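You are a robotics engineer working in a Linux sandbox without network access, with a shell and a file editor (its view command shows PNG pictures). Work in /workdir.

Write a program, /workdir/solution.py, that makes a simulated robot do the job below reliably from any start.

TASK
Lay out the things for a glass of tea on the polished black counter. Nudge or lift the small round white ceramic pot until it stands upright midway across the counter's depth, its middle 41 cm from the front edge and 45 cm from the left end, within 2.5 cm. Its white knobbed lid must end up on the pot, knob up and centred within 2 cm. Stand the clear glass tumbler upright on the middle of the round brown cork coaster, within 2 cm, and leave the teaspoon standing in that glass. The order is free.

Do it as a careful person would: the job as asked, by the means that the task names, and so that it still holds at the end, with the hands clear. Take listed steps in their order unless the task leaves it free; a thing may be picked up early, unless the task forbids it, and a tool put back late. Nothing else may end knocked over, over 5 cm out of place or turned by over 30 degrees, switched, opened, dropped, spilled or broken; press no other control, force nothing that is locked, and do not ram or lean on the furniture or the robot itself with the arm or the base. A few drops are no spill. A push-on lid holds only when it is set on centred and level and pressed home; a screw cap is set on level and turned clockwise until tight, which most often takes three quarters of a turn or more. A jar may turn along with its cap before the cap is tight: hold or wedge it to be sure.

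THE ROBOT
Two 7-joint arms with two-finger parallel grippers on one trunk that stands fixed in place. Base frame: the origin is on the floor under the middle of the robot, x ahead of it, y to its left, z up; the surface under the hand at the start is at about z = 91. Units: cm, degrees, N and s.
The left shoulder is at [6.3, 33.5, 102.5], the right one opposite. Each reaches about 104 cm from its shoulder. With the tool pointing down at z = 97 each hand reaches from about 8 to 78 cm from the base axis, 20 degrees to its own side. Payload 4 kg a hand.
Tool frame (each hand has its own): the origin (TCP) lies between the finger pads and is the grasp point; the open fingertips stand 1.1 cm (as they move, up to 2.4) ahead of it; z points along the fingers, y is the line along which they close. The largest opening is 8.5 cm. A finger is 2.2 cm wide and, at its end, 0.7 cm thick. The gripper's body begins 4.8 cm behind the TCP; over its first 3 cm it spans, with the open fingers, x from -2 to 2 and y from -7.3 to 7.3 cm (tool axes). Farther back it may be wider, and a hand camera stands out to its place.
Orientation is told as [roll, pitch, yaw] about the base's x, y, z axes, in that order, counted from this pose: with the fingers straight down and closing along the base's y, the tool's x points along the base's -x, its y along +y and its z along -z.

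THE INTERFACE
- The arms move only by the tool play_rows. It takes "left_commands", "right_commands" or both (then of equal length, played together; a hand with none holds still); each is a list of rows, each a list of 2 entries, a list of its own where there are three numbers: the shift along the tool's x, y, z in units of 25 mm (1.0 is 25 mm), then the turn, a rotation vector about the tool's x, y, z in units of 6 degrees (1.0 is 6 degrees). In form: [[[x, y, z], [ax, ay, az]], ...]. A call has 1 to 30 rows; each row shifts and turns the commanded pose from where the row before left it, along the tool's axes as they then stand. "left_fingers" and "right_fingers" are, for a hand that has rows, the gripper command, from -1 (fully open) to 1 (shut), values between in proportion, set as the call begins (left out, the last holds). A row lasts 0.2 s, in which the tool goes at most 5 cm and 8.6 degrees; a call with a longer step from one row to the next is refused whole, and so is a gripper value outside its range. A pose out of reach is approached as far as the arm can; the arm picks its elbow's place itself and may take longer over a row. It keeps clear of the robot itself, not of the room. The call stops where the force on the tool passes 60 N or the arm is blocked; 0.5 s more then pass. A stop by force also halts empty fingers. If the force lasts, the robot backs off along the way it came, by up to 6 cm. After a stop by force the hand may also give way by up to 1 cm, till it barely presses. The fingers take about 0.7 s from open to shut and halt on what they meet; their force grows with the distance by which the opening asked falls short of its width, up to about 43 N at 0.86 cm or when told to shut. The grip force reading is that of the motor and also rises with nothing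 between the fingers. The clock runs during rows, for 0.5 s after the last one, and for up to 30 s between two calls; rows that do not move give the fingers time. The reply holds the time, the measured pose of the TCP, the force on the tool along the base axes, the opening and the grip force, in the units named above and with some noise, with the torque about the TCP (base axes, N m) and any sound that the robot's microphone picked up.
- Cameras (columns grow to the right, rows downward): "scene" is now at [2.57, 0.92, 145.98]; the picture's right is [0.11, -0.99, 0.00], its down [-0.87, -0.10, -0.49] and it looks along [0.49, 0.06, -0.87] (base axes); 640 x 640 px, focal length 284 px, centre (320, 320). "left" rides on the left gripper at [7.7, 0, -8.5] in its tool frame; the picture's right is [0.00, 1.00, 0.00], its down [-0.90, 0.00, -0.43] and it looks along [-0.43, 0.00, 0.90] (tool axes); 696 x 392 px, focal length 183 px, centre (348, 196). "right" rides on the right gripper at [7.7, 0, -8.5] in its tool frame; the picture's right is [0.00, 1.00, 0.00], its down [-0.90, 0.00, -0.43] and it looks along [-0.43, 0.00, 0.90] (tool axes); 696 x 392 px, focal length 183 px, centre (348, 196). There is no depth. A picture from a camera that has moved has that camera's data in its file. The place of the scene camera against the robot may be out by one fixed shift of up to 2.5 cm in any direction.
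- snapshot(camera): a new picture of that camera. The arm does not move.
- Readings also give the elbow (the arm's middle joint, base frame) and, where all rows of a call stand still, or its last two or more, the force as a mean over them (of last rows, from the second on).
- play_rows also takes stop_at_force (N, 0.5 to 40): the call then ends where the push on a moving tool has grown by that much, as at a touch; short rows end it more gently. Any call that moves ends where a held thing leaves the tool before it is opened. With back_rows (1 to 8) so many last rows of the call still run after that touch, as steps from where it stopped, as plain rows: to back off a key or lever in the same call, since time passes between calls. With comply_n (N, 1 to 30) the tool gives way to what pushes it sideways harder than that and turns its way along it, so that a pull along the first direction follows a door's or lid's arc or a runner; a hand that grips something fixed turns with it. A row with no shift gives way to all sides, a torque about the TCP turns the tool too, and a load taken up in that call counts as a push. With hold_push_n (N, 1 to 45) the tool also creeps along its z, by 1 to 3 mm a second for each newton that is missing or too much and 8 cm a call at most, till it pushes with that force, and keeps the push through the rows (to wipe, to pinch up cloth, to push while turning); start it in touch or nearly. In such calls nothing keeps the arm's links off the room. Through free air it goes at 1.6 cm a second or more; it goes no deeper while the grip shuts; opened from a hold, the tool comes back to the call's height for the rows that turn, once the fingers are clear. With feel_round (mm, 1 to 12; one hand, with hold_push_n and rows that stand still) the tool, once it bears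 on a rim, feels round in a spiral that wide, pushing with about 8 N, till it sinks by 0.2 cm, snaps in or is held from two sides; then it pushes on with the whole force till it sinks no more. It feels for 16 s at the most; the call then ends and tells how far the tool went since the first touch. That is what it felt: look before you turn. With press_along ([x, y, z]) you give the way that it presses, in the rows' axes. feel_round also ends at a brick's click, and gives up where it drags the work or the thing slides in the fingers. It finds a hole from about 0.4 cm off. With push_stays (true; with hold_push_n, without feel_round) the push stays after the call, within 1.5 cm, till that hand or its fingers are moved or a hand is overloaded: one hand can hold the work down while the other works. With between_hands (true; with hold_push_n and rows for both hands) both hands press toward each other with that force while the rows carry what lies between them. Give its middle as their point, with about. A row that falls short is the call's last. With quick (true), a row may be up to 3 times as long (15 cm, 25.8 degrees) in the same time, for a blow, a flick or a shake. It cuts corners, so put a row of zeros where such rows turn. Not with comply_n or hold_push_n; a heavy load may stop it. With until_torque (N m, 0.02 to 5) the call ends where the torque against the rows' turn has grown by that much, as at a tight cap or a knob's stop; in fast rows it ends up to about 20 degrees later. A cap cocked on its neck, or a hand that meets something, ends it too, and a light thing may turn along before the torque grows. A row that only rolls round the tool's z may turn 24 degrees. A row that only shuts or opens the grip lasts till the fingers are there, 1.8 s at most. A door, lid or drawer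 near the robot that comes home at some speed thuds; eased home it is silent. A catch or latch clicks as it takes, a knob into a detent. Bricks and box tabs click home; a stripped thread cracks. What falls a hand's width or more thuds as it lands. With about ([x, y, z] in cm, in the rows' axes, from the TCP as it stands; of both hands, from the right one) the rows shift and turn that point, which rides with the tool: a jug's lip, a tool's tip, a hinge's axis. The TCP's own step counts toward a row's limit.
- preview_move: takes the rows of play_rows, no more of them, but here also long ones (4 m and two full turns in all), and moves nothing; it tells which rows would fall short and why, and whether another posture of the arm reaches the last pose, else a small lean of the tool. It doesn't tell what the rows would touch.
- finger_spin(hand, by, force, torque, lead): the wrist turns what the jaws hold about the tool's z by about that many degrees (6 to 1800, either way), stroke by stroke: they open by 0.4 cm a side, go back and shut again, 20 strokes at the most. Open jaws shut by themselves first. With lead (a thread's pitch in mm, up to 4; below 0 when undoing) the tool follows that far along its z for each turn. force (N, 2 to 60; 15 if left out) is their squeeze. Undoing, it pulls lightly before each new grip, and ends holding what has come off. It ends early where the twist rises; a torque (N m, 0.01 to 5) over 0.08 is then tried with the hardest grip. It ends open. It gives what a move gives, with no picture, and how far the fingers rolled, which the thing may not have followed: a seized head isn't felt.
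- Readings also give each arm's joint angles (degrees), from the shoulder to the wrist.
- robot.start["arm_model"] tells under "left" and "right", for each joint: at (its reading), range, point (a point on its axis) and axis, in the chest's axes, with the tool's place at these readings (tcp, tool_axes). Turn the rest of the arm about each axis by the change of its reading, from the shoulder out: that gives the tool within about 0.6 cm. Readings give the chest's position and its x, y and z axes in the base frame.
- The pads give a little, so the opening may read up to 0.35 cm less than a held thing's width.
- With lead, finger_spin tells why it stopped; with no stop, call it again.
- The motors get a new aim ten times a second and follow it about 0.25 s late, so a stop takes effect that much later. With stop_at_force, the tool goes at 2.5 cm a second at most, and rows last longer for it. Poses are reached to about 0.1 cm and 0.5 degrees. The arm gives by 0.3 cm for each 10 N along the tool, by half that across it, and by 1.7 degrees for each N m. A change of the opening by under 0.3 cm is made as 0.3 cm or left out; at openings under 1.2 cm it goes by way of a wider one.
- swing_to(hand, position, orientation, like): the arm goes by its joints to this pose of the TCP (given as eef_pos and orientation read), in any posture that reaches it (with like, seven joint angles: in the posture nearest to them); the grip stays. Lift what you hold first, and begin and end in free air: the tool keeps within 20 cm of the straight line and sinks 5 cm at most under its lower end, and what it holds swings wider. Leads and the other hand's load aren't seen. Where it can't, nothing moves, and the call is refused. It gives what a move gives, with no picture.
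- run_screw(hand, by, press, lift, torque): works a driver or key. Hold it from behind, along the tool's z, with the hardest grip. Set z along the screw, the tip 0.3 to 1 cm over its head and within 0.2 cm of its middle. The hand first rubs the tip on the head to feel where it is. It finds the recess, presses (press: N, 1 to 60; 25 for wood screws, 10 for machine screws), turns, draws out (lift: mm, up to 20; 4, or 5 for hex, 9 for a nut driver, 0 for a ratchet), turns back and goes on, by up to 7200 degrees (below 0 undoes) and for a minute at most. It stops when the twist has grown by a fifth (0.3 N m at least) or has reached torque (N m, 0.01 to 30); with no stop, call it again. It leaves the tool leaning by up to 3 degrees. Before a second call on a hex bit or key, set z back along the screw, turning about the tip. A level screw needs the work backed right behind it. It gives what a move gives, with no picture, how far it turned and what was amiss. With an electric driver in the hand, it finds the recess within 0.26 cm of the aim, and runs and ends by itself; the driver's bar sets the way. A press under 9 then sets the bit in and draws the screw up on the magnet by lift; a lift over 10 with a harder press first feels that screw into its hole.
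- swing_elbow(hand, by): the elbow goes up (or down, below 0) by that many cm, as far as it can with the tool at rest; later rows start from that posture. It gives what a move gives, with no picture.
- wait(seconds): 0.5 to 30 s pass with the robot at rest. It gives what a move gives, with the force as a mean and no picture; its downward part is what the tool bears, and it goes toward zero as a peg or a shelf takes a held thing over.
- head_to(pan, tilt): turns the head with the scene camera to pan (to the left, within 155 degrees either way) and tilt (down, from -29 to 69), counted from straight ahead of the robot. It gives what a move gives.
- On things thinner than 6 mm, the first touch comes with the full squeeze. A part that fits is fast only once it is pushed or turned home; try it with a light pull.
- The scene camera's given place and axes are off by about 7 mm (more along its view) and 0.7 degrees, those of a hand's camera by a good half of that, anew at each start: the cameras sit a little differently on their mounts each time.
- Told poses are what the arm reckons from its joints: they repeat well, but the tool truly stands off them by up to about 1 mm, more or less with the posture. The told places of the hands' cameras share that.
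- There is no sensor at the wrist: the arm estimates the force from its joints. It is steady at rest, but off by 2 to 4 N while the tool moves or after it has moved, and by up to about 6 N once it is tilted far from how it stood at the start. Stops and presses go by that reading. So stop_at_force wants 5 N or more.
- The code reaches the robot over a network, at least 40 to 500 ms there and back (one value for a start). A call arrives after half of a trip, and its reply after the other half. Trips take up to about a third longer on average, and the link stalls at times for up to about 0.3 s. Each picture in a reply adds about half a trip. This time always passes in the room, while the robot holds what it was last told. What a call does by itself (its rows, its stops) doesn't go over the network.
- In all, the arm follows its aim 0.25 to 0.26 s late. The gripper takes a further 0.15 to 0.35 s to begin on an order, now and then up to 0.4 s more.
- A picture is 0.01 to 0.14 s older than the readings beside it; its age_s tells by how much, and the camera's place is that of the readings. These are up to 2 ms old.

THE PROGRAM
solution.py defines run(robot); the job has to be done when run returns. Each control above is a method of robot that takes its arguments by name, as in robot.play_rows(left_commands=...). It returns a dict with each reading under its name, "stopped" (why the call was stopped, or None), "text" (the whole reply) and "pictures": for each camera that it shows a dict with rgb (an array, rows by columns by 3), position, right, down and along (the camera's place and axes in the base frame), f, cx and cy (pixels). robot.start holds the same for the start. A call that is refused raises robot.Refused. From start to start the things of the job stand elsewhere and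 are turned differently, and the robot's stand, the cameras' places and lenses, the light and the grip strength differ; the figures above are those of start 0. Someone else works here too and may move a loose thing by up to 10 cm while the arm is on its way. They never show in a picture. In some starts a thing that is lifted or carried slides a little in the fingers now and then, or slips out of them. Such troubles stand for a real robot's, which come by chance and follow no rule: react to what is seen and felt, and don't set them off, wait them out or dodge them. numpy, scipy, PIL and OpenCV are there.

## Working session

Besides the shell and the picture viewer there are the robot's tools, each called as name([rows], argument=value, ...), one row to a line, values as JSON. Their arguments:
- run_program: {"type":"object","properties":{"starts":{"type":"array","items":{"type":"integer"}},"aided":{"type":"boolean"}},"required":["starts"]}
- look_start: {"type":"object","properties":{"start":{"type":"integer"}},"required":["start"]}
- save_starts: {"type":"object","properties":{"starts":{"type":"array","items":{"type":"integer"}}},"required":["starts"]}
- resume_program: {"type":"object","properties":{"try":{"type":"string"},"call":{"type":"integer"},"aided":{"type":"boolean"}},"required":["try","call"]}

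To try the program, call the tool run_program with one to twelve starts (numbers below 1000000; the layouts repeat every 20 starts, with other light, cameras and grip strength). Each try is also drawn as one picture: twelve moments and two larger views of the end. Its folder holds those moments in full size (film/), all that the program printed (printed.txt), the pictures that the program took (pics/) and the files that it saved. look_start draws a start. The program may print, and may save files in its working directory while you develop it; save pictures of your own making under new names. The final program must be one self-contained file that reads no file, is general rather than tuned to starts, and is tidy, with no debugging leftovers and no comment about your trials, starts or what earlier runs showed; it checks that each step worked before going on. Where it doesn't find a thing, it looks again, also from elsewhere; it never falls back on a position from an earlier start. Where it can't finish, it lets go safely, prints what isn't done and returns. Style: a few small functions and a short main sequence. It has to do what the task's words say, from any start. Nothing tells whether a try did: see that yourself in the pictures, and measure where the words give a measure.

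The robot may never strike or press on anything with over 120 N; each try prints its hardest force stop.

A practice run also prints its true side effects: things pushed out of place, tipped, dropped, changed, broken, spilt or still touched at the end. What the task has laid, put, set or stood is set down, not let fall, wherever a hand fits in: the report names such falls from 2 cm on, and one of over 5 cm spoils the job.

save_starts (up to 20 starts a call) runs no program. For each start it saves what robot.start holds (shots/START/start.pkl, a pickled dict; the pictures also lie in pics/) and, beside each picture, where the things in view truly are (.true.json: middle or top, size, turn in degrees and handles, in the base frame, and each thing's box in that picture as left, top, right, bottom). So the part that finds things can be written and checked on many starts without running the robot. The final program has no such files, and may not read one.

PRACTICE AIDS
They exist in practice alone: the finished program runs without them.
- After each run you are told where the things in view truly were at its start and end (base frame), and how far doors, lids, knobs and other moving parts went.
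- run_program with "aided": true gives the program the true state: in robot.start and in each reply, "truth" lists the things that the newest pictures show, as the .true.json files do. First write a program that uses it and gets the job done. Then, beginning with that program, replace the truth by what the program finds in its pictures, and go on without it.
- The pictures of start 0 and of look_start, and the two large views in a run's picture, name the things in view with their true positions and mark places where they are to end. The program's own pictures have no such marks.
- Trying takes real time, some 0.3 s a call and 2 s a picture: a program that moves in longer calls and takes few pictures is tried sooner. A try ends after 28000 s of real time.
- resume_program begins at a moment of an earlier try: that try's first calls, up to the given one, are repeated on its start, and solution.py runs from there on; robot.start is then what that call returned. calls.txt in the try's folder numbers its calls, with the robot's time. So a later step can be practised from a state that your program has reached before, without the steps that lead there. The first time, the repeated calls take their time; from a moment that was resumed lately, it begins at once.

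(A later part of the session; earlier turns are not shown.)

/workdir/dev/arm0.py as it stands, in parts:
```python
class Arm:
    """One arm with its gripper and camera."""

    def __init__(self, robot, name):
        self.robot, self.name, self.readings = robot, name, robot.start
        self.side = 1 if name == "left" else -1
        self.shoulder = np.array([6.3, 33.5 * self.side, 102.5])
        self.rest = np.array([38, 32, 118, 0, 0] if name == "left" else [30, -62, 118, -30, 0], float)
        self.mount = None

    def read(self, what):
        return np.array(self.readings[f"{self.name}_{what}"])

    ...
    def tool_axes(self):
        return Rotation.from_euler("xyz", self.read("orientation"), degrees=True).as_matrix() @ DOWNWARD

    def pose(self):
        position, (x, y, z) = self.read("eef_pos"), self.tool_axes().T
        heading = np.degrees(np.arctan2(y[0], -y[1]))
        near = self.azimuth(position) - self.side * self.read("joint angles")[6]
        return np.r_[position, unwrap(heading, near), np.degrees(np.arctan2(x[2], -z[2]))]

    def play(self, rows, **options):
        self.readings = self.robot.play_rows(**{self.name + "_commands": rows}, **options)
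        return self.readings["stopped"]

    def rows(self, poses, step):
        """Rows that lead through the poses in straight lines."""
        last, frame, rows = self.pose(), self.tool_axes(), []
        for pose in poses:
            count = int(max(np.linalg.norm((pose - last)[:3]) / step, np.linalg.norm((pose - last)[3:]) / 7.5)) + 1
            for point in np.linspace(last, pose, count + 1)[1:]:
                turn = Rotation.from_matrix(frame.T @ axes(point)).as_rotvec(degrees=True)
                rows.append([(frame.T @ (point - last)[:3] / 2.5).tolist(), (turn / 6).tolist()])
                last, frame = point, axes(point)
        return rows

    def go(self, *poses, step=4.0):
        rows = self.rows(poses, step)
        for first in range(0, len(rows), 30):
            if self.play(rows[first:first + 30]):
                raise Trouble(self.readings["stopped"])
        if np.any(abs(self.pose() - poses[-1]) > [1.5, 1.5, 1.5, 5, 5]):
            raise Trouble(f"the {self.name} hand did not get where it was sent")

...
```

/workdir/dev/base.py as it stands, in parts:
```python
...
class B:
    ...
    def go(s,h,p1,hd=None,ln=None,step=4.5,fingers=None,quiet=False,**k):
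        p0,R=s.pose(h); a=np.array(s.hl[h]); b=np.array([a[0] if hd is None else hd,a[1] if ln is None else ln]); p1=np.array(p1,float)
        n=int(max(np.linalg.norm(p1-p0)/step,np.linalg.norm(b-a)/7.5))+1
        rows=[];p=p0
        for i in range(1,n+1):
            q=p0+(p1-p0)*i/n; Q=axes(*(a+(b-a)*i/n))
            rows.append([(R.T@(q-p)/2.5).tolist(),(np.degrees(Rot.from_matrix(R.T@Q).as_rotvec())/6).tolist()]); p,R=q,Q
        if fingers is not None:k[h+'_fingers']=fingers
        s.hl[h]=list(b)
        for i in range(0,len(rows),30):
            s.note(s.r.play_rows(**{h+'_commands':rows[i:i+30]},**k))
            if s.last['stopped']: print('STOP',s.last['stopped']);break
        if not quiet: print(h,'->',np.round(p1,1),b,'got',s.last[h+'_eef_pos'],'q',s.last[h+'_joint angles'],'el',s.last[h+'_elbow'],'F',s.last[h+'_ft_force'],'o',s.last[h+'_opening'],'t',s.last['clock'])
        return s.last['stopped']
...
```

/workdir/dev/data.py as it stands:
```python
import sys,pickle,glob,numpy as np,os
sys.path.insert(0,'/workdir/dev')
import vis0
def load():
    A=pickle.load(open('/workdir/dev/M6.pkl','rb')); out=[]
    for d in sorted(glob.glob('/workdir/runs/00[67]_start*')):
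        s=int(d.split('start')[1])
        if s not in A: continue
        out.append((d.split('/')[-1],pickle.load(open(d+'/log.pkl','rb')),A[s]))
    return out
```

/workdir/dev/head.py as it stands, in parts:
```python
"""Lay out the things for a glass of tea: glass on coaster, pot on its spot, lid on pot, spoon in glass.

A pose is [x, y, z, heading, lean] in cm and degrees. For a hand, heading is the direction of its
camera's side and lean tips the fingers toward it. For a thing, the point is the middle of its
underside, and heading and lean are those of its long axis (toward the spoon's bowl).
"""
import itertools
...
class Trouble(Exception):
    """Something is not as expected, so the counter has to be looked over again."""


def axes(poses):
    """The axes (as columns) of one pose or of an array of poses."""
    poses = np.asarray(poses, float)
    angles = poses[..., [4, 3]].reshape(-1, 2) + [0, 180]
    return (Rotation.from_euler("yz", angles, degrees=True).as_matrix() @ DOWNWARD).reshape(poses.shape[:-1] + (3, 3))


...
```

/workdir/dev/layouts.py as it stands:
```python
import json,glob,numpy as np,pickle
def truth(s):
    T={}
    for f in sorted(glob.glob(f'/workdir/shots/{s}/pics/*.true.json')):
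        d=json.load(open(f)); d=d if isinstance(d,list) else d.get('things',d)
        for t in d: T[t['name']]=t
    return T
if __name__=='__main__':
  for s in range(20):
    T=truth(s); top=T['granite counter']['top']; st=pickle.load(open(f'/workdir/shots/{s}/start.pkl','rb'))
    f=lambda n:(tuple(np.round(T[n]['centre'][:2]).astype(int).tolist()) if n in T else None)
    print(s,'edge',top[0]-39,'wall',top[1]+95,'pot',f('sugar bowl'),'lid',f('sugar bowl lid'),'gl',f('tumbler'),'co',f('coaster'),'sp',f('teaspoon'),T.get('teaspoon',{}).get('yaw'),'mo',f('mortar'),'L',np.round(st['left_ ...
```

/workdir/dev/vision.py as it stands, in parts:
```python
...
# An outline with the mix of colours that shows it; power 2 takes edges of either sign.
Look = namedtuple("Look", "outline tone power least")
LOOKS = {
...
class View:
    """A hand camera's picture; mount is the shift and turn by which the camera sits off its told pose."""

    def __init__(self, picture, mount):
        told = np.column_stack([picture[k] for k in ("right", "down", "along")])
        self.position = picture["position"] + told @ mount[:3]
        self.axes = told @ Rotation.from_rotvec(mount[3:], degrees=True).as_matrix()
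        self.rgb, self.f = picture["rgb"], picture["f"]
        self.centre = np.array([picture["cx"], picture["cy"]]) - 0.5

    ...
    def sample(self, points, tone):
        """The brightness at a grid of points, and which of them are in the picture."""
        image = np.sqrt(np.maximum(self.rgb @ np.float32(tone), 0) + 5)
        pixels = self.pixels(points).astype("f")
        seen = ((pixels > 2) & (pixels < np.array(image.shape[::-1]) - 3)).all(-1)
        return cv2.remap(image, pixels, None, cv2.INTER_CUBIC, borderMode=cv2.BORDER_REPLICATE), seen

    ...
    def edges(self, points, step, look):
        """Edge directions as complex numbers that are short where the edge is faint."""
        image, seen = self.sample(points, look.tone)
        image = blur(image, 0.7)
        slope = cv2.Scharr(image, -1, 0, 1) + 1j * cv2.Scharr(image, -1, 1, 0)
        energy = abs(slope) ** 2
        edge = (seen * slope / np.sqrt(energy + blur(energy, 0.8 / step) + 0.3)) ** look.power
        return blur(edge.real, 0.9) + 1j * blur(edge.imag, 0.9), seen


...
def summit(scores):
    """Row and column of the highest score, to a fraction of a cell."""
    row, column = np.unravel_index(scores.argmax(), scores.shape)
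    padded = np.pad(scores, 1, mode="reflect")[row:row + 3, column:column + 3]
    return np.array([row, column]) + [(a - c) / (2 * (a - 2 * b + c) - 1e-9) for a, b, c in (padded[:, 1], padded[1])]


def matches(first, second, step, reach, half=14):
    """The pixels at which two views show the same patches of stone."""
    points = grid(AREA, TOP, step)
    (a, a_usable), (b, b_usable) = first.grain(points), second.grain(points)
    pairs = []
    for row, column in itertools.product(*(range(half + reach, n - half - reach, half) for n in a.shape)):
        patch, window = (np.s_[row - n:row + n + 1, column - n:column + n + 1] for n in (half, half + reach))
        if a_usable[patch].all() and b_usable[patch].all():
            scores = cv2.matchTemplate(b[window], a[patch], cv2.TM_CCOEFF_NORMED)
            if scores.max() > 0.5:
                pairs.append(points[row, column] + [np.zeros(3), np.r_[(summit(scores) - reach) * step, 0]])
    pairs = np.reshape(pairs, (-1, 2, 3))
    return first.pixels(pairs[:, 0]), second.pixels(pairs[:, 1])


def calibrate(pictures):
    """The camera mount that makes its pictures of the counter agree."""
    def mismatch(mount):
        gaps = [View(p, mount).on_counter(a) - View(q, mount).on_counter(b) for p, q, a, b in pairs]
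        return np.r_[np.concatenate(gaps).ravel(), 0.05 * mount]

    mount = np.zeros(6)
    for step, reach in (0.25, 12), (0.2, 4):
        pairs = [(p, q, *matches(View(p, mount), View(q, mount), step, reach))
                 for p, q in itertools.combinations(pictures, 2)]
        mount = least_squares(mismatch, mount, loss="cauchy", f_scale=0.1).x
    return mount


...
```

View /workdir/pics/sheet.png

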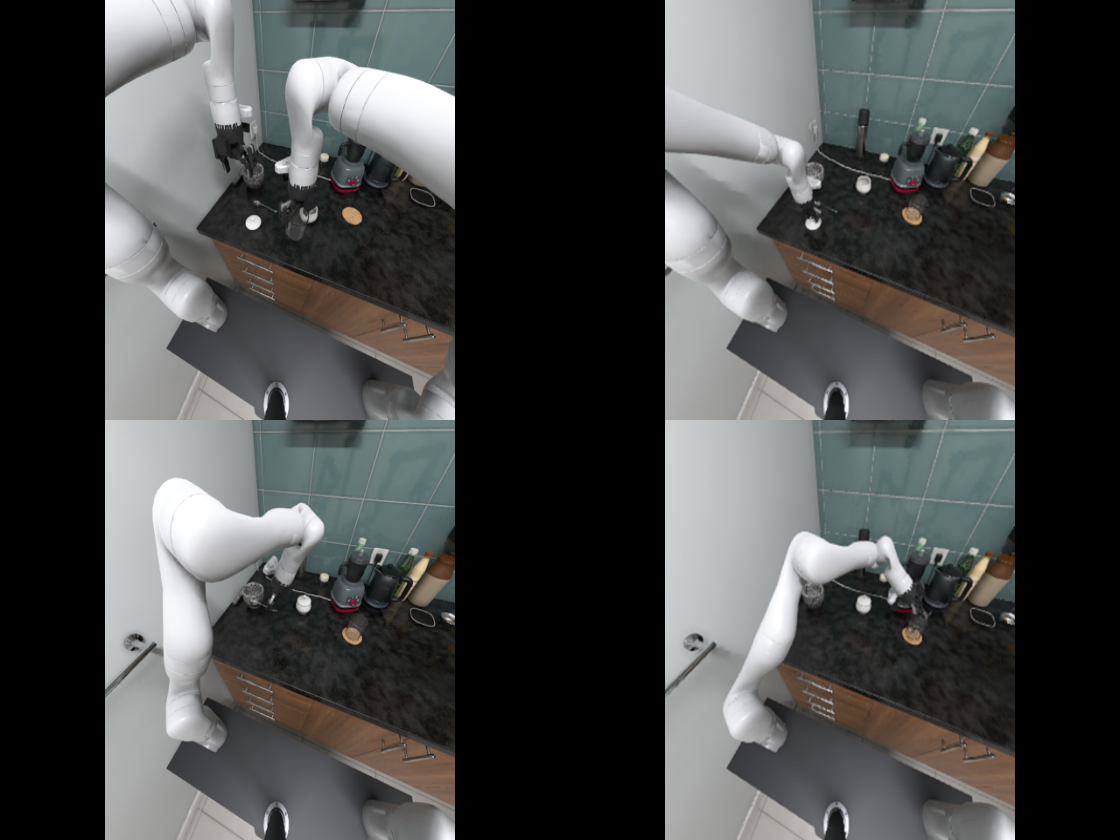

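```bash
cd /workdir; cat > dev/sol.py <<'E'
"""Lay out the things for a glass of tea: glass on coaster, pot on its spot, lid on pot, spoon in glass.

A pose is [x, y, z, heading, lean] in cm and degrees. For a hand, heading is the direction of its
camera's side, and lean tips the fingers that way. For a thing, the point is the middle of its
underside, and heading and lean are those of its long axis (toward the spoon's bowl).
"""
import itertools
from collections import namedtuple

import cv2
import numpy as np
from scipy import ndimage
from scipy.optimize import least_squares
from scipy.spatial.transform import Rotation

TOP = 91.0                                       # height of the counter
SPOT = (41.0, 45.0)                              # the pot's place, from the front edge and the left end
AREA = np.array([(15.0, -65.0), (105.0, 70.0)])  # the part of the room that is mapped
UP = np.array([0, 0, 1.0, 0, 0])
DOWNWARD = np.diag([-1.0, 1.0, -1.0])
GREY, BROWN = (0.3, 0.5, 0.2), (1, 0, -1)
ROUNDS = 10
RANDOM = np.random.default_rng(0)


class Trouble(Exception):
    """Something is not as expected, so the counter has to be looked over again."""


def axes(poses):
    """The axes (as columns) of one pose or of an array of poses."""
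    turns = Rotation.from_euler("yz", poses[..., [4, 3]].reshape(-1, 2) + [0, 180], degrees=True)
    return (turns.as_matrix() @ DOWNWARD).reshape(poses.shape[:-1] + (3, 3))


def unwrap(angle, near):
    return (angle - near + 180) % 360 - 180 + near


def apart(a, b):
    return np.linalg.norm(a[..., :2] - b[..., :2], axis=-1)


def ahead(poses, distance):
    """The poses shifted level along their heading."""
    heading = np.radians(poses[..., 3:4])
    return poses + distance * (np.cos(heading) * np.eye(5)[0] + np.sin(heading) * np.eye(5)[1])


# ------------------------------------------------------------------ the things

def ring(radius, height, sign=1):
    """An outline has rows of (place as x + iy, direction toward the brighter side, height)."""
    spoke = np.exp(2j * np.pi * np.arange(60) / 60)
    return np.column_stack([radius * spoke, -sign * spoke, np.full(60, height)])


def spoon_outline(tilt=0.0):
    along = np.linspace(-7, 1.8, 14)
    half_width = np.interp(along, [-7, -5.5, -3, 0, 1.8], [0.45, 0.58, 0.44, 0.25, 0.22])
    angle = np.linspace(-2.6, 2.6, 20)
    place = np.r_[along + 1j * half_width, along - 1j * half_width, 4.95 + 2.5 * np.cos(angle) + 1.6j * np.sin(angle)]
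    normal = np.r_[np.full(28, 1j), 1.6 * np.cos(angle) + 2.5j * np.sin(angle)]
    side = (place.real + 1j * np.interp(place.real, [-5.5, 2, 7.4], [0.2, 1.4, 0.8])) * np.exp(-1j * np.radians(tilt))
    return np.column_stack([side.real + 1j * place.imag, normal / abs(normal), np.round(side.imag / 0.3) * 0.3])


# tone: the mix of colours that shows the outline; power: 2 for edges of either sign; least: a fit that counts
Look = namedtuple("Look", "outline tone power least")
LOOKS = {
    "coaster": Look(ring(5.05, 0.6), BROWN, 1, 0.5),
    "pot": Look(np.vstack([ring(3.9, 6.5), ring(3.45, 6.5, -1)]), GREY, 1, 0.22),
    "lid": Look(ring(3.95, 1.0), GREY, 1, 0.48),
    "glass": Look(ring(3.9, 9.2), GREY, 2, 0.2),
    "spoon": Look(spoon_outline(), GREY, 2, 0.33),
}
OPEN_POT = Look(ring(3.45, 6.5, -1), GREY, 1, 0.25)
LEANING_SPOON = Look(spoon_outline(53) + [-2.2, 0, 0], GREY, 2, 0.25)
CORNER = Look(np.array([(n, 1j, 0) for n in range(50)] + [(-2j * n, 1, 0) for n in range(50)]), GREY, 2, 0.25)
HEIGHTS = {"coaster": 0.6, "pot": 6.5, "lid": 3.6, "glass": 9.2, "spoon": 1.5}

# pinch: the point held, in the thing's axes; lead: how far it lies ahead of the TCP; grips: (turn, lean) of the hand
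Hold = namedtuple("Hold", "pinch lead opening width grips")
UPRIGHT = [(0, lean) for lean in (0, 10, 20, 30)]
HOLDS = {
    "glass": Hold((0, 0, -9.1), -0.9, 8.52, 7.85, UPRIGHT),
    "pot": Hold((0, 0, -6.2), 0.5, 8.52, 7.8, UPRIGHT),
    "lid": Hold((0, 0, -2.9), 1.75, 4.0, 1.95, UPRIGHT),
    "spoon": Hold((-3.2, 0, -0.8), 1.8, 3.0, 0.9, [(0, 25), (0, 15), (180, 25), (180, 15)]),
}

# What each thing goes onto, and how far above that one's underside it then rests.
SUPPORTS = {"glass": ("coaster", 0.6), "pot": ("spot", 0.0), "lid": ("pot", 5.8), "spoon": ("glass", 6.65)}


# ------------------------------------------------------------------ seeing

class View:
    """A hand camera's picture; mount is the shift and turn by which the camera sits off its told pose."""

    def __init__(self, picture, mount):
        told = np.column_stack([picture[k] for k in ("right", "down", "along")])
        self.position = picture["position"] + told @ mount[:3]
        self.axes = told @ Rotation.from_rotvec(np.radians(mount[3:])).as_matrix()
        self.rgb, self.f = picture["rgb"], picture["f"]
        self.centre = np.array([picture["cx"], picture["cy"]]) - 0.5

    def pixels(self, points):
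        local = (points - self.position) @ self.axes
        return self.centre + self.f * local[..., :2] / np.maximum(local[..., 2:], 1e-3)

    def on_counter(self, pixels):
        rays = np.column_stack([(pixels - self.centre) / self.f, np.ones(len(pixels))]) @ self.axes.T
        return self.position[:2] + rays[:, :2] * (TOP - self.position[2]) / rays[:, 2:]

    def sample(self, points, tone):
        """The brightness at a grid of points, and which of them are in the picture."""
        image = np.sqrt(np.maximum(self.rgb @ np.float32(tone), 0) + 5)
        pixels = self.pixels(points).astype("f")
        seen = ((pixels > 2) & (pixels < np.array(image.shape[::-1]) - 3)).all(-1)
        return cv2.remap(image, pixels, None, cv2.INTER_CUBIC, borderMode=cv2.BORDER_REPLICATE), seen

    def grain(self, points):
        """The stone's fine pattern, evened out in contrast, and where it is free of glare."""
        image, seen = self.sample(points, GREY)
        fine = blur(image, 0.8) - blur(image, 4)
        return fine / np.sqrt(blur(fine * fine, 3) + 5e-4), seen & (image < 12)

    def edges(self, points, step, look):
        """Edge directions as complex numbers that are short where the edge is faint."""
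        image, seen = self.sample(points, look.tone)
        image = blur(image, 0.7)
        slope = cv2.Scharr(image, -1, 0, 1) + 1j * cv2.Scharr(image, -1, 1, 0)
        energy = abs(slope) ** 2
        edge = (seen * slope / np.sqrt(energy + blur(energy, 0.8 / step) + 0.3)) ** look.power
        return blur(edge.real, 0.9) + 1j * blur(edge.imag, 0.9), seen


def blur(image, sigma):
    return cv2.GaussianBlur(image, (0, 0), sigma)


def grid(box, z, step):
    x, y = np.meshgrid(*(np.arange(low, high, step) for low, high in box.T), indexing="ij")
    return np.stack([x, y, np.full_like(x, z)], -1)


def around(pose, distance):
    return pose[:2] + [[-distance], [distance]]


def summit(scores):
    """Row and column of the highest score, to a fraction of a cell."""
    row, column = np.unravel_index(scores.argmax(), scores.shape)
    peak = np.pad(scores, 1, mode="reflect")[row:row + 3, column:column + 3]
    return np.array([row, column]) + [(a - c) / (2 * (a - 2 * b + c) - 1e-9) for a, b, c in (peak[:, 1], peak[1])]


def matches(first, second, step, reach, half=14):
    """The pixels at which two views show the same patches of stone."""
    points = grid(AREA, TOP, step)
    (a, a_usable), (b, b_usable) = first.grain(points), second.grain(points)
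    pairs = []
    for row, column in itertools.product(*(range(half + reach, n - half - reach, half) for n in a.shape)):
        patch, window = (np.s_[row - n:row + n + 1, column - n:column + n + 1] for n in (half, half + reach))
        if a_usable[patch].all() and b_usable[patch].all():
            scores = cv2.matchTemplate(b[window], a[patch], cv2.TM_CCOEFF_NORMED)
            if scores.max() > 0.5:
                pairs.append((points[row, column], points[row, column] + np.r_[(summit(scores) - reach) * step, 0]))
    pairs = np.reshape(pairs, (-1, 2, 3))
    return first.pixels(pairs[:, 0]), second.pixels(pairs[:, 1])


def calibrate(pictures):
    """The camera mount that makes its pictures of the counter agree."""
    def mismatch(mount):
        gaps = [View(p, mount).on_counter(a) - View(q, mount).on_counter(b) for p, q, a, b in pairs]
        return np.r_[np.concatenate(gaps).ravel(), 0.05 * mount]

    mount = np.zeros(6)
    for step, reach in (0.25, 12), (0.2, 4):
        pairs = [(p, q, *matches(View(p, mount), View(q, mount), step, reach))
                 for p, q in itertools.combinations(pictures, 2)]
        mount = least_squares(mismatch, mount, loss="cauchy", f_scale=0.1).x
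    return mount


def search(look, views, box, z, headings=(0,), step=0.16, taken=()):
    """An outline's best pose within a box, off the places taken, and its fit (1 and more counts as seen)."""
    pad = int(abs(look.outline[:, 0]).max() / step) + 2
    layers = {}
    for height in np.unique(look.outline[:, 2]):
        points = grid(box + [[-pad * step], [pad * step]], z + height.real, step)
        edges, seen = zip(*(view.edges(points, step, look) for view in views))
        layers[height] = sum(edges) / np.sqrt(np.maximum(sum(seen), 1), dtype="f")
    free = np.full(points.shape[:2], True)
    for place in taken:
        free &= apart(points, place) > 5
    free, results = free[pad:-pad, pad:-pad], []
    for heading in headings:
        scores, turn = np.zeros(free.shape, "f"), np.exp(1j * np.radians(heading))
        for place, normal, height in look.outline:
            cell = np.round(place * turn / step) + pad * (1 + 1j)
            patch = layers[height][int(cell.real):, int(cell.imag):][:free.shape[0], :free.shape[1]]
            scores += (patch * np.complex64(normal * turn).conjugate() ** look.power).real
        fits = scores * free / (len(look.outline) * look.least * len(views) ** 0.3)
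        results.append((np.r_[box[0] + summit(fits) * step, z, heading, 0], fits.max()))
    return max(results, key=lambda result: result[1])


def relief(views, candidates):
    """The height of all large things that hide the bare counter within a mask, on a grid of 1 cm."""
    points = grid(AREA, TOP, 0.25)
    bare = np.zeros((len(views),) + points.shape[:2], "f")
    grains = [view.grain(points) for view in views]
    for (i, (a, a_usable)), (j, (b, b_usable)) in itertools.combinations(enumerate(grains), 2):
        alike = 2 * blur(a * b, 5) / (blur(a * a + b * b, 5) + 0.01)
        bare[[i, j]] = np.maximum(bare[[i, j]], alike * (blur(np.float32(a_usable & b_usable), 5) > 0.9))
    heights, solid = np.zeros(candidates.shape), candidates.copy()
    for height in range(2, 21, 3):
        for view, shown in zip(views, bare):
            scale = (view.position[2] - TOP) / (view.position[2] - TOP - height)
            cells = np.float32(view.position + (points[::4, ::4] - view.position) * scale - points[0, 0]) / 0.25
            solid &= cv2.remap(shown, cells[..., 1], cells[..., 0], cv2.INTER_LINEAR) < 0.55
        solid = ndimage.binary_opening(solid, iterations=2)
        heights[solid] = height + 1 if height < 20 else 30
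        solid = ndimage.binary_dilation(solid) & candidates
    return heights


def underside(name, pose):
    """Points round the underside of a thing."""
    places = LOOKS[name].outline[::4, 0]
    return pose[:3] + np.column_stack([places.real, places.imag, 0 * places.real]) @ axes(pose).T


class Scene:
    """What is where on the counter, as found in views from all round."""

    def __init__(self, views):
        self.corner, fit = search(CORNER, views, np.array([(15.0, 35), (50, 80)]), TOP, range(-4, 5), 0.25)
        if fit < 1:
            raise Trouble("the counter's edges were not found")
        self.poses = {}
        for name in LOOKS:
            self.poses[name] = self.find(name, views)
        points = grid(AREA, TOP, 1.0)
        candidates = self.from_edges(points)[..., 0] > 2
        for name in LOOKS:
            candidates &= ndimage.distance_transform_edt(self.stamp(name) == 0) > 3
        self.clutter = relief(views, candidates)
        self.poses["spot"] = self.corner + np.r_[axes(self.corner)[:, :2] @ SPOT, 0, 0]

    def find(self, name, views):
        """Look for a thing on what it belongs on, then all over the counter."""
        headings = range(0, 360, 4) if name == "spoon" else (0,)
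        box = self.corner[:2] + [(0, -120), (54, 0)]
        taken = [pose for other, pose in self.poses.items() if (name, other) != ("glass", "coaster")]
        results = [search(LOOKS[name], views, box, TOP, headings, taken=taken)]
        support, rise = SUPPORTS.get(name, (None, 0))
        if support in self.poses:
            below = self.poses[support]
            look = LEANING_SPOON if name == "spoon" else LOOKS[name]
            if name != "lid" or search(OPEN_POT, views, around(below, 0.3), TOP)[1] < 1:
                results.append(search(look, views, around(below, 1.8), below[2] + rise, headings))
        pose, fit = max(results, key=lambda result: result[1])
        print("  find", name, [(p.round(2).tolist(), round(float(f), 2)) for p, f in results], name == "lid" and search(OPEN_POT, views, around(below, 0.3), TOP)[1])  # DEV
        if fit < 1:
            raise Trouble(f"the {name} was not found")
        return pose

    def confirm(self, name, view):
        """Measure a thing's pose anew from close by; it has to be about where it was."""
        old = self.poses[name]
        taken = [self.poses[other] for other in LOOKS if apart(self.poses[other], old) > 7]
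        turns = np.arange(-4, 5) if name == "spoon" else np.zeros(1)
        new, fit = search(LOOKS[name], [view], around(old, 10), old[2], old[3] + 3 * turns, 0.12, taken)
        print("  confirm", name, new.round(2), (new - old).round(2), round(float(fit), 2))  # DEV
        if fit < 1 or apart(new, old) > 1.5:
            raise Trouble(f"the {name} is not seen where it should be")
        self.poses[name] = search(LOOKS[name], [view], around(new, 0.4), old[2], new[3] + turns, 0.08)[0]
        print("  fine", self.poses[name].round(2))  # DEV
        return (self.poses[name] - old) * [1, 1, 0, 0, 0]

    def is_done(self, name):
        support, rise = SUPPORTS[name]
        pose, below = self.poses[name], self.poses[support]
        return apart(pose, below) < 1.3 and abs(pose[2] - below[2] - rise) < 0.1

    def from_edges(self, points):
        """How far points lie behind the counter's front edge and from the wall at its left end."""
        return (points - self.corner[:3]) @ axes(self.corner)[:, :2]

    def stamp(self, name):
        """A height map of one thing."""
        pose, heights = self.poses[name], np.zeros(np.diff(AREA, axis=0)[0].astype(int))
        cells = np.int32(np.round(underside(name, pose)[:, :2] - AREA[0]))
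        top = pose[2] - TOP + (7.5 if name == "spoon" and pose[2] > TOP else HEIGHTS[name])
        return cv2.fillConvexPoly(heights, cv2.convexHull(cells[:, ::-1].copy()), top)

    def room(self, without=None):
        """A function that tells how far points are from the counter and from all that stands on it."""
        heights = np.max([self.clutter] + [self.stamp(name) for name in LOOKS if name != without], 0)
        field = ndimage.distance_transform_edt(np.arange(45) > heights[..., None] + 0.5)
        return lambda points: ndimage.map_coordinates(
            field, np.moveaxis(points - np.r_[AREA[0], TOP], -1, 0), order=1, mode="nearest")


# ------------------------------------------------------------------ the arms

class Arm:
    """One arm with its gripper and camera."""

    def __init__(self, robot, name):
        self.robot, self.name, self.readings = robot, name, robot.start
        self.side = 1 if name == "left" else -1
        self.shoulder = np.array([6.3, 33.5 * self.side, 102.5])
        self.rest = np.array([38.0, 33, 118, 0, 0] if name == "left" else [32.0, -62, 118, -30, 0])
        self.mount = None

    def read(self, what):
        return np.array(self.readings[f"{self.name}_{what}"])

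    def azimuth(self, poses):
        return np.degrees(np.arctan2(poses[..., 1] - self.shoulder[1], poses[..., 0] - self.shoulder[0]))

    def tool_axes(self):
        return Rotation.from_euler("xyz", self.read("orientation"), degrees=True).as_matrix() @ DOWNWARD

    def pose(self):
        position, (x, y, z) = self.read("eef_pos"), self.tool_axes().T
        heading, lean = np.degrees(np.arctan2([y[0], x[2]], [-y[1], -z[2]]))
        return np.r_[position, unwrap(heading, self.azimuth(position) - self.side * self.read("joint angles")[6]), lean]

    def play(self, rows, **options):
        """Play rows, as many as there are; tell why they were stopped, if so."""
        for first in range(0, len(rows), 30):
            self.readings = self.robot.play_rows(**{self.name + "_commands": rows[first:first + 30]}, **options)
            if self.readings["stopped"]:
                return self.readings["stopped"]

    def rows(self, poses, step):
        """Rows that lead through the poses in straight lines."""
        last, frame, rows = self.pose(), self.tool_axes(), []
        for pose in poses:
            count = int(max(np.linalg.norm((pose - last)[:3]) / step, np.linalg.norm((pose - last)[3:]) / 7.5)) + 1
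            for point in np.linspace(last, pose, count + 1)[1:]:
                turn = np.degrees(Rotation.from_matrix(frame.T @ axes(point)).as_rotvec())
                rows.append([(frame.T @ (point - last)[:3] / 2.5).tolist(), (turn / 6).tolist()])
                last, frame = point, axes(point)
        return rows

    def go(self, *poses, step=4.0):
        stopped = self.play(self.rows(poses, step))
        if stopped or np.any(abs(self.pose() - poses[-1]) > [1.5, 1.5, 1.5, 5, 5]):
            raise Trouble(stopped or f"the {self.name} hand did not get where it was sent")

    def feel(self, pose):
        """Creep down to a pose until a touch; tell how far above it that came."""
        self.play(self.rows([pose], 0.3), stop_at_force=6)
        return self.pose()[2] - pose[2]

    def seat(self):
        """Feel round with what is held until it sinks into its seat."""
        self.play([[[0, 0, 0], [0, 0, 0]]] * 3, hold_push_n=8, feel_round=4, press_along=(-self.tool_axes()[2]).tolist())

    def grip(self, opening):
        self.play([[[0, 0, 0], [0, 0, 0]]] * 5, **{self.name + "_fingers": 1 - opening / 4.26})

    def holds(self, name):
        return abs(self.read("opening") - HOLDS[name].width) < 0.55

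    def back_off(self, distance):
        self.go(self.pose() - distance * np.r_[self.tool_axes()[:, 2], 0, 0], step=1.5)

    def picture(self):
        return self.robot.snapshot(camera=self.name)["pictures"][self.name]

    def view(self):
        return View(self.picture(), self.mount)


# ------------------------------------------------------------------ planning

def hand_balls(opening):
    """Balls (x, y, z, radius) in the tool's axes that cover the fingers, the cameras and the wrist."""
    pairs = [(0, opening / 2 + 0.4, 1, 0.9), (0, opening / 2 + 1.3, -2, 1.4), (0, 5.3, -6, 2), (7.7, 3, -9.5, 2.5)]
    return np.array(pairs + [(x, -y, z, r) for x, y, z, r in pairs]
                    + [(0, 0, -9, 4), (0, 0, -15, 4.5), (5, 0, -16, 4), (0, 0, -23, 5), (0, 0, -31, 6.5)])


def loaded_balls(name, pose, hand):
    """The hand's balls and the underside of a thing that it holds."""
    points = (underside(name, pose) - hand[:3]) @ axes(hand)
    return np.vstack([hand_balls(HOLDS[name].width), np.c_[points, np.zeros(len(points))]])


def spare(scene, room, arm, poses, balls):
    """What hand poses have to spare in reach, in the wrist's joints and toward their surroundings, in about cm."""
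    tool = axes(poses)
    wrist = poses[..., :3] - 31 * tool[..., 2] - arm.shoulder
    span, turn = np.linalg.norm(wrist, axis=-1), np.arctan2(wrist[..., 1], wrist[..., 0])
    rise = np.arcsin(wrist[..., 2] / span) + np.arccos(np.minimum((42.1**2 + span**2 - 31.4**2) / (84.2 * span), 1))
    elbow = 42.1 * np.stack([np.cos(rise) * np.cos(turn), np.cos(rise) * np.sin(turn), np.sin(rise)], -1)
    x, y, z = np.einsum("...i,...ij->j...", wrist - elbow, tool)
    bend, twist = np.degrees([np.arctan2(np.hypot(x, y), z), np.arctan2(y, x)])
    points, radii = poses[..., None, :3] + balls[:, :3] @ np.swapaxes(tool, -1, -2), balls[:, 3]
    return np.stack([
        73 - span, span - 27, (115 - bend) / 4, (bend - 15) / 4, (150 - abs(twist)) / 8,
        scene.from_edges(arm.shoulder + elbow)[..., 1] - 13,
        (scene.from_edges(points)[..., 1] - radii).min(-1),
        (arm.side * points[..., 1] - radii).min(-1) + (54 if arm.side > 0 else 25),
        (room(points) - radii).min(-1)], -1)


def risk(margins):
    """A cost that grows as margins shrink below 3 cm; 1000 and more where one is used up."""
    return (np.maximum(3 - margins, 0) ** 2).sum(-1) + 1000 * (margins.min(-1) < 0)


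def travel(scene, arm, end, balls, held=None):
    """Move along the best of many random ways: a high one with an empty hand, a low one with a load."""
    start, count = arm.pose(), 600
    via = start + RANDOM.uniform(0.2, 0.8, (count, 1)) * (end - start)
    via += RANDOM.normal(size=(count, 5)) * np.linspace(0, 1, count)[:, None] * [15, 15, 0, 30, 15]
    low = min(start[2], end[2])
    via[:, 2] = low + RANDOM.random(count) ** (3 if held else 1) * (120 - low)
    first, last = (pose + UP * RANDOM.random((count, 1)) * np.maximum(via - pose, 0) for pose in (start, end))
    ways = np.stack(np.broadcast_arrays(start, first, via, last, end), 1)
    poses = np.linspace(ways[:, :-1], ways[:, 1:], 16, axis=2)
    margins = spare(scene, scene.room(held), arm, poses, balls)
    margins -= np.minimum(np.minimum(margins[0, 0, 0], margins[0, -1, -1]) - 0.5, 0)
    lengths = np.linalg.norm(np.diff(ways, axis=1) * [1, 1, 1, 0.15, 0.15], axis=-1)
    effort = 1 + 0.15 * abs(poses[..., 2] - (low if held else 114)) + risk(margins)
    best = (effort.mean(-1) * lengths).sum(-1).argmin()
    print("  way", ways[best, 1:].round().tolist(), margins[best].min((0, 1)).round(1))  # DEV
    if margins[best].min() < 0:
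        raise Trouble(f"the {arm.name} hand has no free way")
    arm.go(*ways[best, 1:], step=2.0 if held else 4.0)


def turned(pose, headings=range(0, 360, 15)):
    return np.array([np.r_[pose[:3], heading, pose[4]] for heading in headings])


def hand_poses(arm, name, poses, grip):
    """The poses of a hand that holds a thing at these poses."""
    turn, lean = grip
    hands = (poses + [0, 0, 0, turn, lean]) * [1, 1, 1, 1, -1 if turn else 1]
    hands[..., :3] += axes(poses) @ HOLDS[name].pinch - HOLDS[name].lead * axes(hands)[..., 2]
    hands[..., 3] = unwrap(hands[..., 3], arm.azimuth(hands))
    return hands


def approach(name, hands, support):
    """The poses from which a hand sees the support past its load, and from which it lowers that load."""
    above = hands + UP * (10.5 if support == "glass" else 3.0)
    back = {"pot": 8, "glass": 12 * (hands[..., 4:] > 0)}.get(support, 0)
    return ahead(above, -back), above


Plan = namedtuple("Plan", "cost arm grip source target")


def plan(scene, arms, name, targets, support=None):
    """The easiest way for one hand to take a thing to one of the target poses, or None."""
    room, empty, plans = scene.room(name), hand_balls(HOLDS[name].opening), []
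    sources = scene.poses[name][None] if name == "spoon" else turned(scene.poses[name])
    for arm, grip in itertools.product(arms, HOLDS[name].grips):
        takes, leaves = (hand_poses(arm, name, poses, grip) for poses in (sources, targets))
        loaded = loaded_balls(name, sources[0], takes[0])
        costs = [risk(spare(scene, room, arm, hands + UP, empty)) + 0.01 * abs(hands[:, 3] - arm.azimuth(hands))
                 + 0.02 * abs(hands[:, 4]) + 0.5 * RANDOM.random(len(hands)) for hands in (takes, leaves)]
        costs[1] += sum(risk(spare(scene, room, arm, hands, loaded)) for hands in approach(name, leaves, support))
        plans.append(Plan(costs[0].min() + costs[1].min(), arm, grip, sources[costs[0].argmin()], targets[costs[1].argmin()]))
    best = min(plans, key=lambda option: option.cost)
    print("  plan", name, support, round(best.cost, 1), best.arm.name, best.grip, best.source.round(1), best.target.round(1))  # DEV
    return best if best.cost < 1000 else None


# ------------------------------------------------------------------ doing

def park(scene, arm):
    if np.abs(arm.pose() - arm.rest).max() > 4:
        travel(scene, arm, arm.rest, hand_balls(arm.read("opening")))


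def survey(arms, scene, number):
    """Look over the counter with both hand cameras, from somewhat different places each time."""
    stops = np.array([(42, 32, 118, -90, 0), (48, 10, 118, -125, 0), (55, 20, 116, -15, 30), (38, 31, 118, 0, 0)])
    stops = stops + number % 3 * np.array([2.0, 0, 0, -10, 0])
    pictures = {arm: [] for arm in arms}
    for arm in arms if scene else ():
        park(scene, arm)
        arm.grip(8.52)
    for part, arm in itertools.product((stops[:1], stops[1:]), arms):
        for stop in part:
            arm.go(stop * [1, arm.side, 1, arm.side, 1])
            pictures[arm].append(arm.picture())
    for arm in arms:
        arm.mount = calibrate(pictures[arm])
    return Scene([View(picture, arm.mount) for arm in arms for picture in pictures[arm]])


def pick(scene, name, move):
    """Hover over a thing, measure it once more and grip it."""
    arm, opening = move.arm, HOLDS[name].opening
    arm.grip(opening)
    travel(scene, arm, hand_poses(arm, name, move.source, move.grip) + 5 * UP, hand_balls(opening))
    shift = scene.confirm(name, arm.view())
    source = scene.poses[name] if name == "spoon" else move.source + shift
    take = hand_poses(arm, name, source, move.grip)
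    arm.go(take + 3.5 * UP)
    short = arm.feel(take)
    if short < 0.7:
        arm.go(arm.pose() + 0.15 * UP if name == "spoon" else take)
        arm.grip(0)
    if short >= 0.7 or not arm.holds(name):
        let_go(arm, name)
        raise Trouble(f"the {name} was not gripped")
    return arm.pose(), loaded_balls(name, source, take)


def let_go(arm, name):
    arm.grip(HOLDS[name].opening)
    arm.back_off(7)


def place(scene, name, move, support, balls):
    """Carry the held thing over, measure its support once more and lower it until it rests."""
    arm, target = move.arm, move.target
    arm.go(arm.pose() + 3 * UP, step=1.0)
    travel(scene, arm, approach(name, hand_poses(arm, name, target, move.grip), support)[0], balls, name)
    if support in LOOKS:
        target = target + scene.confirm(support, arm.view())
    leave = hand_poses(arm, name, target, move.grip)
    above = approach(name, leave, support)[1]
    arm.go(above, step=2.0)
    arm.go(above - UP, step=1.0)
    short = arm.feel(leave - 0.6 * UP) - 0.6
    print("  short", round(short, 2))  # DEV
    if support == "pot" and short > 0.3:
        arm.seat()
    if short > 2 or not arm.holds(name):
        raise Trouble(f"the {name} did not come down as it should")
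    scene.poses[name] = target


def give_up_load(scene, arm, name, take, balls):
    """After trouble on the way: set the thing down where it was, or else where it is, or rise clear if it is lost."""
    try:
        if arm.holds(name):
            arm.go(arm.pose() + UP * (10.5 if name == "spoon" and arm.pose()[2] < TOP + 18 else 2), step=1.0)
            travel(scene, arm, take + 3 * UP, balls, name)
    finally:
        if arm.holds(name):
            arm.feel(arm.pose() + UP * (take[2] - 1 - arm.pose()[2]))
        else:
            arm.back_off(4)
        let_go(arm, name)


def carry(scene, arms, name, move, support=None):
    """Take a thing to its target and see that it is there."""
    for arm in arms:
        if arm is not move.arm:
            park(scene, arm)
    take, balls = pick(scene, name, move)
    try:
        place(scene, name, move, support, balls)
    except Trouble:
        give_up_load(scene, move.arm, name, take, balls)
        raise
    let_go(move.arm, name)
    if support != "glass":
        scene.confirm(name, move.arm.view())


def set_aside(scene, arms, name):
    """Move a thing to a free place in the middle, where both hands reach it."""
    points = grid(self_box := np.array([(scene.corner[0] + 10, -20), (scene.corner[0] + 28, 20)]), TOP, 2.0).reshape(-1, 3)
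    others = np.vstack([underside(other, scene.poses[other]) for other in LOOKS if other != name]
                       + [grid(AREA, TOP, 1.0)[scene.clutter > 0]])
    free = np.minimum(apart(points[:, None], others).min(1), 13)
    spot = np.r_[points[(free - 0.1 * abs(points[:, 1])).argmax()], 0, 0]
    move = plan(scene, arms, name, turned(spot, range(-60, 61, 15)))
    if not move:
        raise Trouble(f"no hand can take the {name}")
    carry(scene, arms, name, move)


def bring(scene, arms, name):
    """Put a thing where it belongs: clear that place first, and hand the thing over if one arm can't do it."""
    support, rise = SUPPORTS[name]
    for other in HOLDS:
        pose = scene.poses[other]
        if other not in (name, support) and pose[2] == TOP and apart(underside(other, pose), scene.poses[support]).min() < 5.5:
            set_aside(scene, arms, other)
    targets = turned(scene.poses[support] + rise * UP)
    if name == "spoon":
        targets = ahead(targets, -1.4) + [0, 0, 1.55, 0, -75]
    move = plan(scene, arms, name, targets, support)
    if not move:
        set_aside(scene, arms, name)
        move = plan(scene, arms, name, targets, support)
    if not move:
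        raise Trouble(f"no hand can bring the {name} to its place")
    carry(scene, arms, name, move, support)


def run(robot):
    arms, scene, undone = [Arm(robot, "left"), Arm(robot, "right")], None, list(HOLDS)
    for number in range(ROUNDS + 1):
        try:
            scene = survey(arms, scene, number)
            undone = [name for name in HOLDS if not scene.is_done(name)]
            if not undone or number == ROUNDS:
                break
            for name in undone:
                bring(scene, arms, name)
        except (Trouble, robot.Refused) as trouble:
            print("Looking again:", trouble)
    print("Not done: " + ", ".join(undone) if undone else "All is laid out.")
E
cat > dev/fake.py <<'E'
"""Offline planner test: a kinematic fake of Arm with true poses."""
import sys,io,contextlib; sys.path.insert(0,'/workdir/dev')
import sol; from sol import *
from layouts import truth
NAME={'pot':'sugar bowl','lid':'sugar bowl lid','glass':'tumbler','coaster':'coaster','spoon':'teaspoon'}
class FA(Arm):
    def __init__(s,name):
        class R: start={}
        Arm.__init__(s,R,name); s.p=np.array([38,31*s.side,118,0,0.]); s.o=8.52; s.path=[]
    def pose(s): return s.p.copy()
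    def tool_axes(s): return axes(s.p)
    def go(s,*poses,step=4): s.p=poses[-1].copy(); s.path+=list(poses)
    def feel(s,p): s.p=p.copy(); return .2
    def grip(s,o): s.o=o
    def read(s,w): return s.o
    def holds(s,n): return s.o==0
    def view(s): return None
def scene_of(T):
    sc=Scene.__new__(Scene); top=T['granite counter']['top']; sc.corner=np.array([top[0]-39,top[1]+94.5,91,0,0.])
    sc.poses={n:np.r_[T[NAME[n]]['centre'][:2],91,T[NAME[n]]['yaw'] if n=='spoon' else 0,0] for n in LOOKS}
    g=sc.corner+[41,-45,0,0,0]; sc.poses['spot']=g; P=grid(AREA,91,1.); H=np.zeros(P.shape[:2])
    if 'mortar' in T:
        d=apart(P,np.array(T['mortar']['centre'])); H=np.where(d<9,np.clip(24-2.2*d,6,21),0)
    for off,r in(((14,-23),8.5),((19.5,-42),8),((19,-52),3)): H[apart(P,g+np.r_[off,0,0,0])<r]=30
    H[P[...,0]>g[0]+24]=30
    sc.clutter=H; sc.confirm=lambda n,v:np.zeros(5); return sc
def trial(T,verbose=False):
    sc=scene_of(T); arms=[FA('left'),FA('right')]; out=io.StringIO(); err=None
    with contextlib.redirect_stdout(out):
        try:
            for n in HOLDS: bring(sc,arms,n)
            for a in arms: park(sc,a)
        except Trouble as e: err=e
    L=out.getvalue().splitlines()
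    if verbose: print('\n'.join(L))
    ways=[np.array(l[l.rindex('[')+1:-1].split(),float).min() for l in L if l.startswith('  way')]
    return err,[l for l in L if l.startswith('  plan')],ways
if __name__=='__main__':
  for s in map(int,sys.argv[1:]) if len(sys.argv)>1 else range(20):
    err,P,W=trial(truth(s),len(sys.argv)>1)
    print(s,err,' | '.join(' '.join(p.split('[')[0].split()[1:]) for p in P),np.round(min(W),1) if W else '')
E
time python3 dev/fake.py
```

```text
0 None glass coaster 0.9 right (0, 0) | pot spot 4.1 left (0, 0) | lid pot 3.6 left (0, 0) | spoon glass 5.6 left (180, 25) 1.7
1 None glass coaster 0.8 right (0, 0) | pot spot 0.3 left (0, 0) | lid pot 3.6 left (0, 10) | spoon glass 9.0 left (180, 15) 1.6
2 None glass coaster 0.9 right (0, 0) | pot spot 0.9 left (0, 20) | lid pot 4.0 left (0, 20) | spoon glass 4.7 left (180, 25) 1.7
3 None glass coaster 0.7 right (0, 0) | pot spot 0.8 left (0, 10) | lid pot 3.8 left (0, 10) | spoon glass 5.4 left (180, 25) 1.9
4 no hand can take the spoon glass coaster 0.8 right (0, 0) | pot spot 0.9 left (0, 10) | lid pot 3.7 left (0, 10) | spoon glass 1040.6 left (180, 15) | spoon None 1040.5 left (0, 15) 1.8
5 None glass coaster 0.8 right (0, 0) | pot spot 0.6 left (0, 10) | lid pot 3.6 left (0, 10) | spoon glass 4.8 left (180, 25) 1.7
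6 None glass coaster 0.9 right (0, 0) | pot spot 1.0 left (0, 10) | lid pot 3.8 left (0, 10) | spoon glass 5.6 left (180, 15) 1.5
7 no hand can take the spoon glass coaster 0.5 right (0, 0) | pot spot 0.5 left (0, 0) | lid pot 3.7 left (0, 0) | spoon glass 1021.0 left (180, 15) | spoon None 1021.8 left (180, 15) 1.8
8 None glass coaster 0.8 right (0, 0) | pot spot 0.6 left (0, 0) | lid pot 3.0 left (0, 0) | spoon glass 5.5 left (180, 25) 1.7
9 None glass coaster 0.7 right (0, 0) | pot spot 0.8 left (0, 10) | lid pot 3.6 left (0, 10) | spoon glass 5.3 left (180, 15) 1.6
10 None glass coaster 0.6 right (0, 0) | pot spot 1.3 left (0, 20) | lid pot 4.2 left (0, 20) | spoon glass 10.0 left (180, 15) 1.8
11 None glass coaster 0.6 right (0, 0) | pot spot 0.8 left (0, 10) | lid pot 3.7 left (0, 10) | spoon glass 4.6 left (180, 15) 1.5
12 no hand can take the spoon glass coaster 0.9 right (0, 10) | pot spot 1.6 left (0, 30) | lid pot 4.8 left (0, 30) | spoon glass 1120.1 left (180, 15) | spoon None 1120.8 left (180, 15) 1.8
13 None glass coaster 0.8 right (0, 0) | pot spot 3.4 right (0, 30) | lid pot 4.0 left (0, 10) | spoon glass 5.7 left (180, 15) 1.7
14 None glass coaster 1.9 right (0, 30) | pot spot 1.2 left (0, 20) | lid pot 4.1 left (0, 20) | spoon glass 1046.2 left (180, 15) | spoon None 5.7 left (0, 15) | spoon glass 5.4 right (180, 15) 1.5
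15 None glass coaster 0.9 right (0, 0) | pot spot 1.2 left (0, 20) | lid pot 4.2 right (0, 30) | spoon glass 5.4 left (180, 25) 1.4
16 None glass coaster 0.8 right (0, 0) | pot spot 1.2 left (0, 20) | lid pot 3.9 left (0, 20) | spoon glass 5.7 left (180, 25) 1.8
17 None glass coaster 0.7 right (0, 0) | pot spot 0.6 left (0, 10) | lid pot 3.9 left (0, 10) | spoon glass 5.4 left (180, 25) 1.5
18 None glass coaster 0.7 right (0, 0) | pot spot 0.8 left (0, 10) | lid pot 3.9 left (0, 10) | spoon glass 6.1 left (0, 15) 0.5
19 None glass coaster 0.8 right (0, 0) | pot spot 0.7 left (0, 10) | lid pot 3.7 left (0, 10) | spoon glass 5.6 left (180, 15) 1.6
real	0m29.244s
user	0m28.038s
sys	0m1.276s
```

```bash
cd /workdir; python3 - <<'E'
s=open('dev/sol.py').read()
s=s.replace('Hold((-3.2, 0, -0.8), 1.8, 3.0, 0.9, [(0, 25), (0, 15), (180, 25), (180, 15)])','Hold((-3.2, 0, -0.6), 1.8, 3.0, 0.9, list(itertools.product((0, 180), (25, 15, 0, -15))))')
s=s.replace("(150 - abs(twist)) / 8,\n","(150 - abs(twist)) / 8,\n        (80 - abs(poses[..., 4])) / 6,\n")
s=s.replace("self_box := ","")
open('dev/sol.py','w').write(s)
E
python3 dev/fake.py 4 7 12 18 14| grep -v way | cut -c1-170; cat > mk.sh <<'E'
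#!/bin/sh
if [ "$1" = final ]; then grep -v '# DEV$' dev/sol.py > solution.py; else cat dev/sol.py dev/wrap.py > solution.py; fi
E
chmod +x mk.sh; ./mk.sh
```

```text
  plan glass coaster 0.8 right (0, 0) [ 38.4 -19.7  91.   15.    0. ] [ 51.2 -14.8  91.6  15.    0. ]
  short -0.4
  plan pot spot 1.0 left (0, 10) [ 57.1   5.9  91.  330.    0. ] [ 69.    9.5  91.  345.    0. ]
  short -0.4
  plan lid pot 3.3 left (0, 10) [ 33.1  -0.4  91.  315.    0. ] [ 69.    9.5  96.8 345.    0. ]
  short -0.4
  plan spoon glass 21.6 left (0, 0) [ 42.5  39.4  91.  -79.    0. ] [ 50.5 -16.   99.8  60.  -75. ]
  short -0.4
4 None glass coaster 0.8 right (0, 0) | pot spot 1.0 left (0, 10) | lid pot 3.3 left (0, 10) | spoon glass 21.6 left (0, 0) 0.7
  plan glass coaster 0.7 right (0, 0) [ 35.5 -12.9  91.   30.    0. ] [ 33.2 -28.5  91.6  15.    0. ]
  short -0.4
  plan pot spot 0.3 left (0, 0) [ 51.5  14.2  91.  330.    0. ] [ 64.    9.5  91.  330.    0. ]
  short -0.4
  plan lid pot 3.7 left (0, 10) [ 28.1  15.6  91.  330.    0. ] [ 64.    9.5  96.8 330.    0. ]
  short -0.4
  plan spoon glass 21.6 left (180, 0) [  29.7   35.1   91.  -149.     0. ] [ 34.6 -28.5  99.8 180.  -75. ]
  short -0.4
7 None glass coaster 0.7 right (0, 0) | pot spot 0.3 left (0, 0) | lid pot 3.7 left (0, 10) | spoon glass 21.6 left (180, 0) 0.8
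  plan glass coaster 1.1 right (0, 10) [ 53.2 -23.6  91.    0.    0. ] [ 69.1 -13.4  91.6  15.    0. ]
  short -0.4
  plan pot spot 1.7 left (0, 30) [ 56.5   1.1  91.  315.    0. ] [ 79.    9.5  91.  345.    0. ]
  short -0.4
  plan lid pot 4.8 left (0, 30) [ 59.2  17.5  91.  315.    0. ] [ 79.    9.5  96.8 345.    0. ]
  short -0.4
  plan spoon glass 25.4 left (0, 0) [ 41.6  43.6  91.  -90.    0. ] [ 69.1 -14.8  99.8  90.  -75. ]
  short -0.4
12 None glass coaster 1.1 right (0, 10) | pot spot 1.7 left (0, 30) | lid pot 4.8 left (0, 30) | spoon glass 25.4 left (0, 0) 0.8
  plan glass coaster 0.6 right (0, 0) [ 40. -29.  91.   0.   0.] [ 56.9 -32.7  91.6  15.    0. ]
  short -0.4
  plan pot spot 0.9 left (0, 10) [ 61.7  13.3  91.  330.    0. ] [69.   9.5 91.   0.   0. ]
  short -0.4
  plan lid pot 3.7 left (0, 10) [ 42.7  -4.6  91.  315.    0. ] [ 69.    9.5  96.8 330.    0. ]
  short -0.4
  plan spoon glass 6.7 left (0, 15) [40.7 36.4 91.   5.   0. ] [ 56.9 -34.1  99.8  90.  -75. ]
  short -0.4
18 None glass coaster 0.6 right (0, 0) | pot spot 0.9 left (0, 10) | lid pot 3.7 left (0, 10) | spoon glass 6.7 left (0, 15) 0.5
  plan glass coaster 1.7 right (0, 20) [36.9 -5.4 91.  30.   0. ] [ 77.4 -33.1  91.6  15.    0. ]
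  short -0.4
  plan pot spot 1.2 left (0, 20) [ 56.7 -11.6  91.  300.    0. ] [ 74.   14.5  91.  345.    0. ]
  short -0.4
  plan lid pot 4.0 left (0, 20) [37.6 26.8 91.  15.   0. ] [ 74.   14.5  96.8 345.    0. ]
  short -0.4
  plan spoon glass 24.9 left (180, 0) [ 51.8  37.6  91.  107.    0. ] [ 78.1 -34.3  99.8 120.  -75. ]
  short -0.4
14 None glass coaster 1.7 right (0, 20) | pot spot 1.2 left (0, 20) | lid pot 4.0 left (0, 20) | spoon glass 24.9 left (180, 0) 0.8
```

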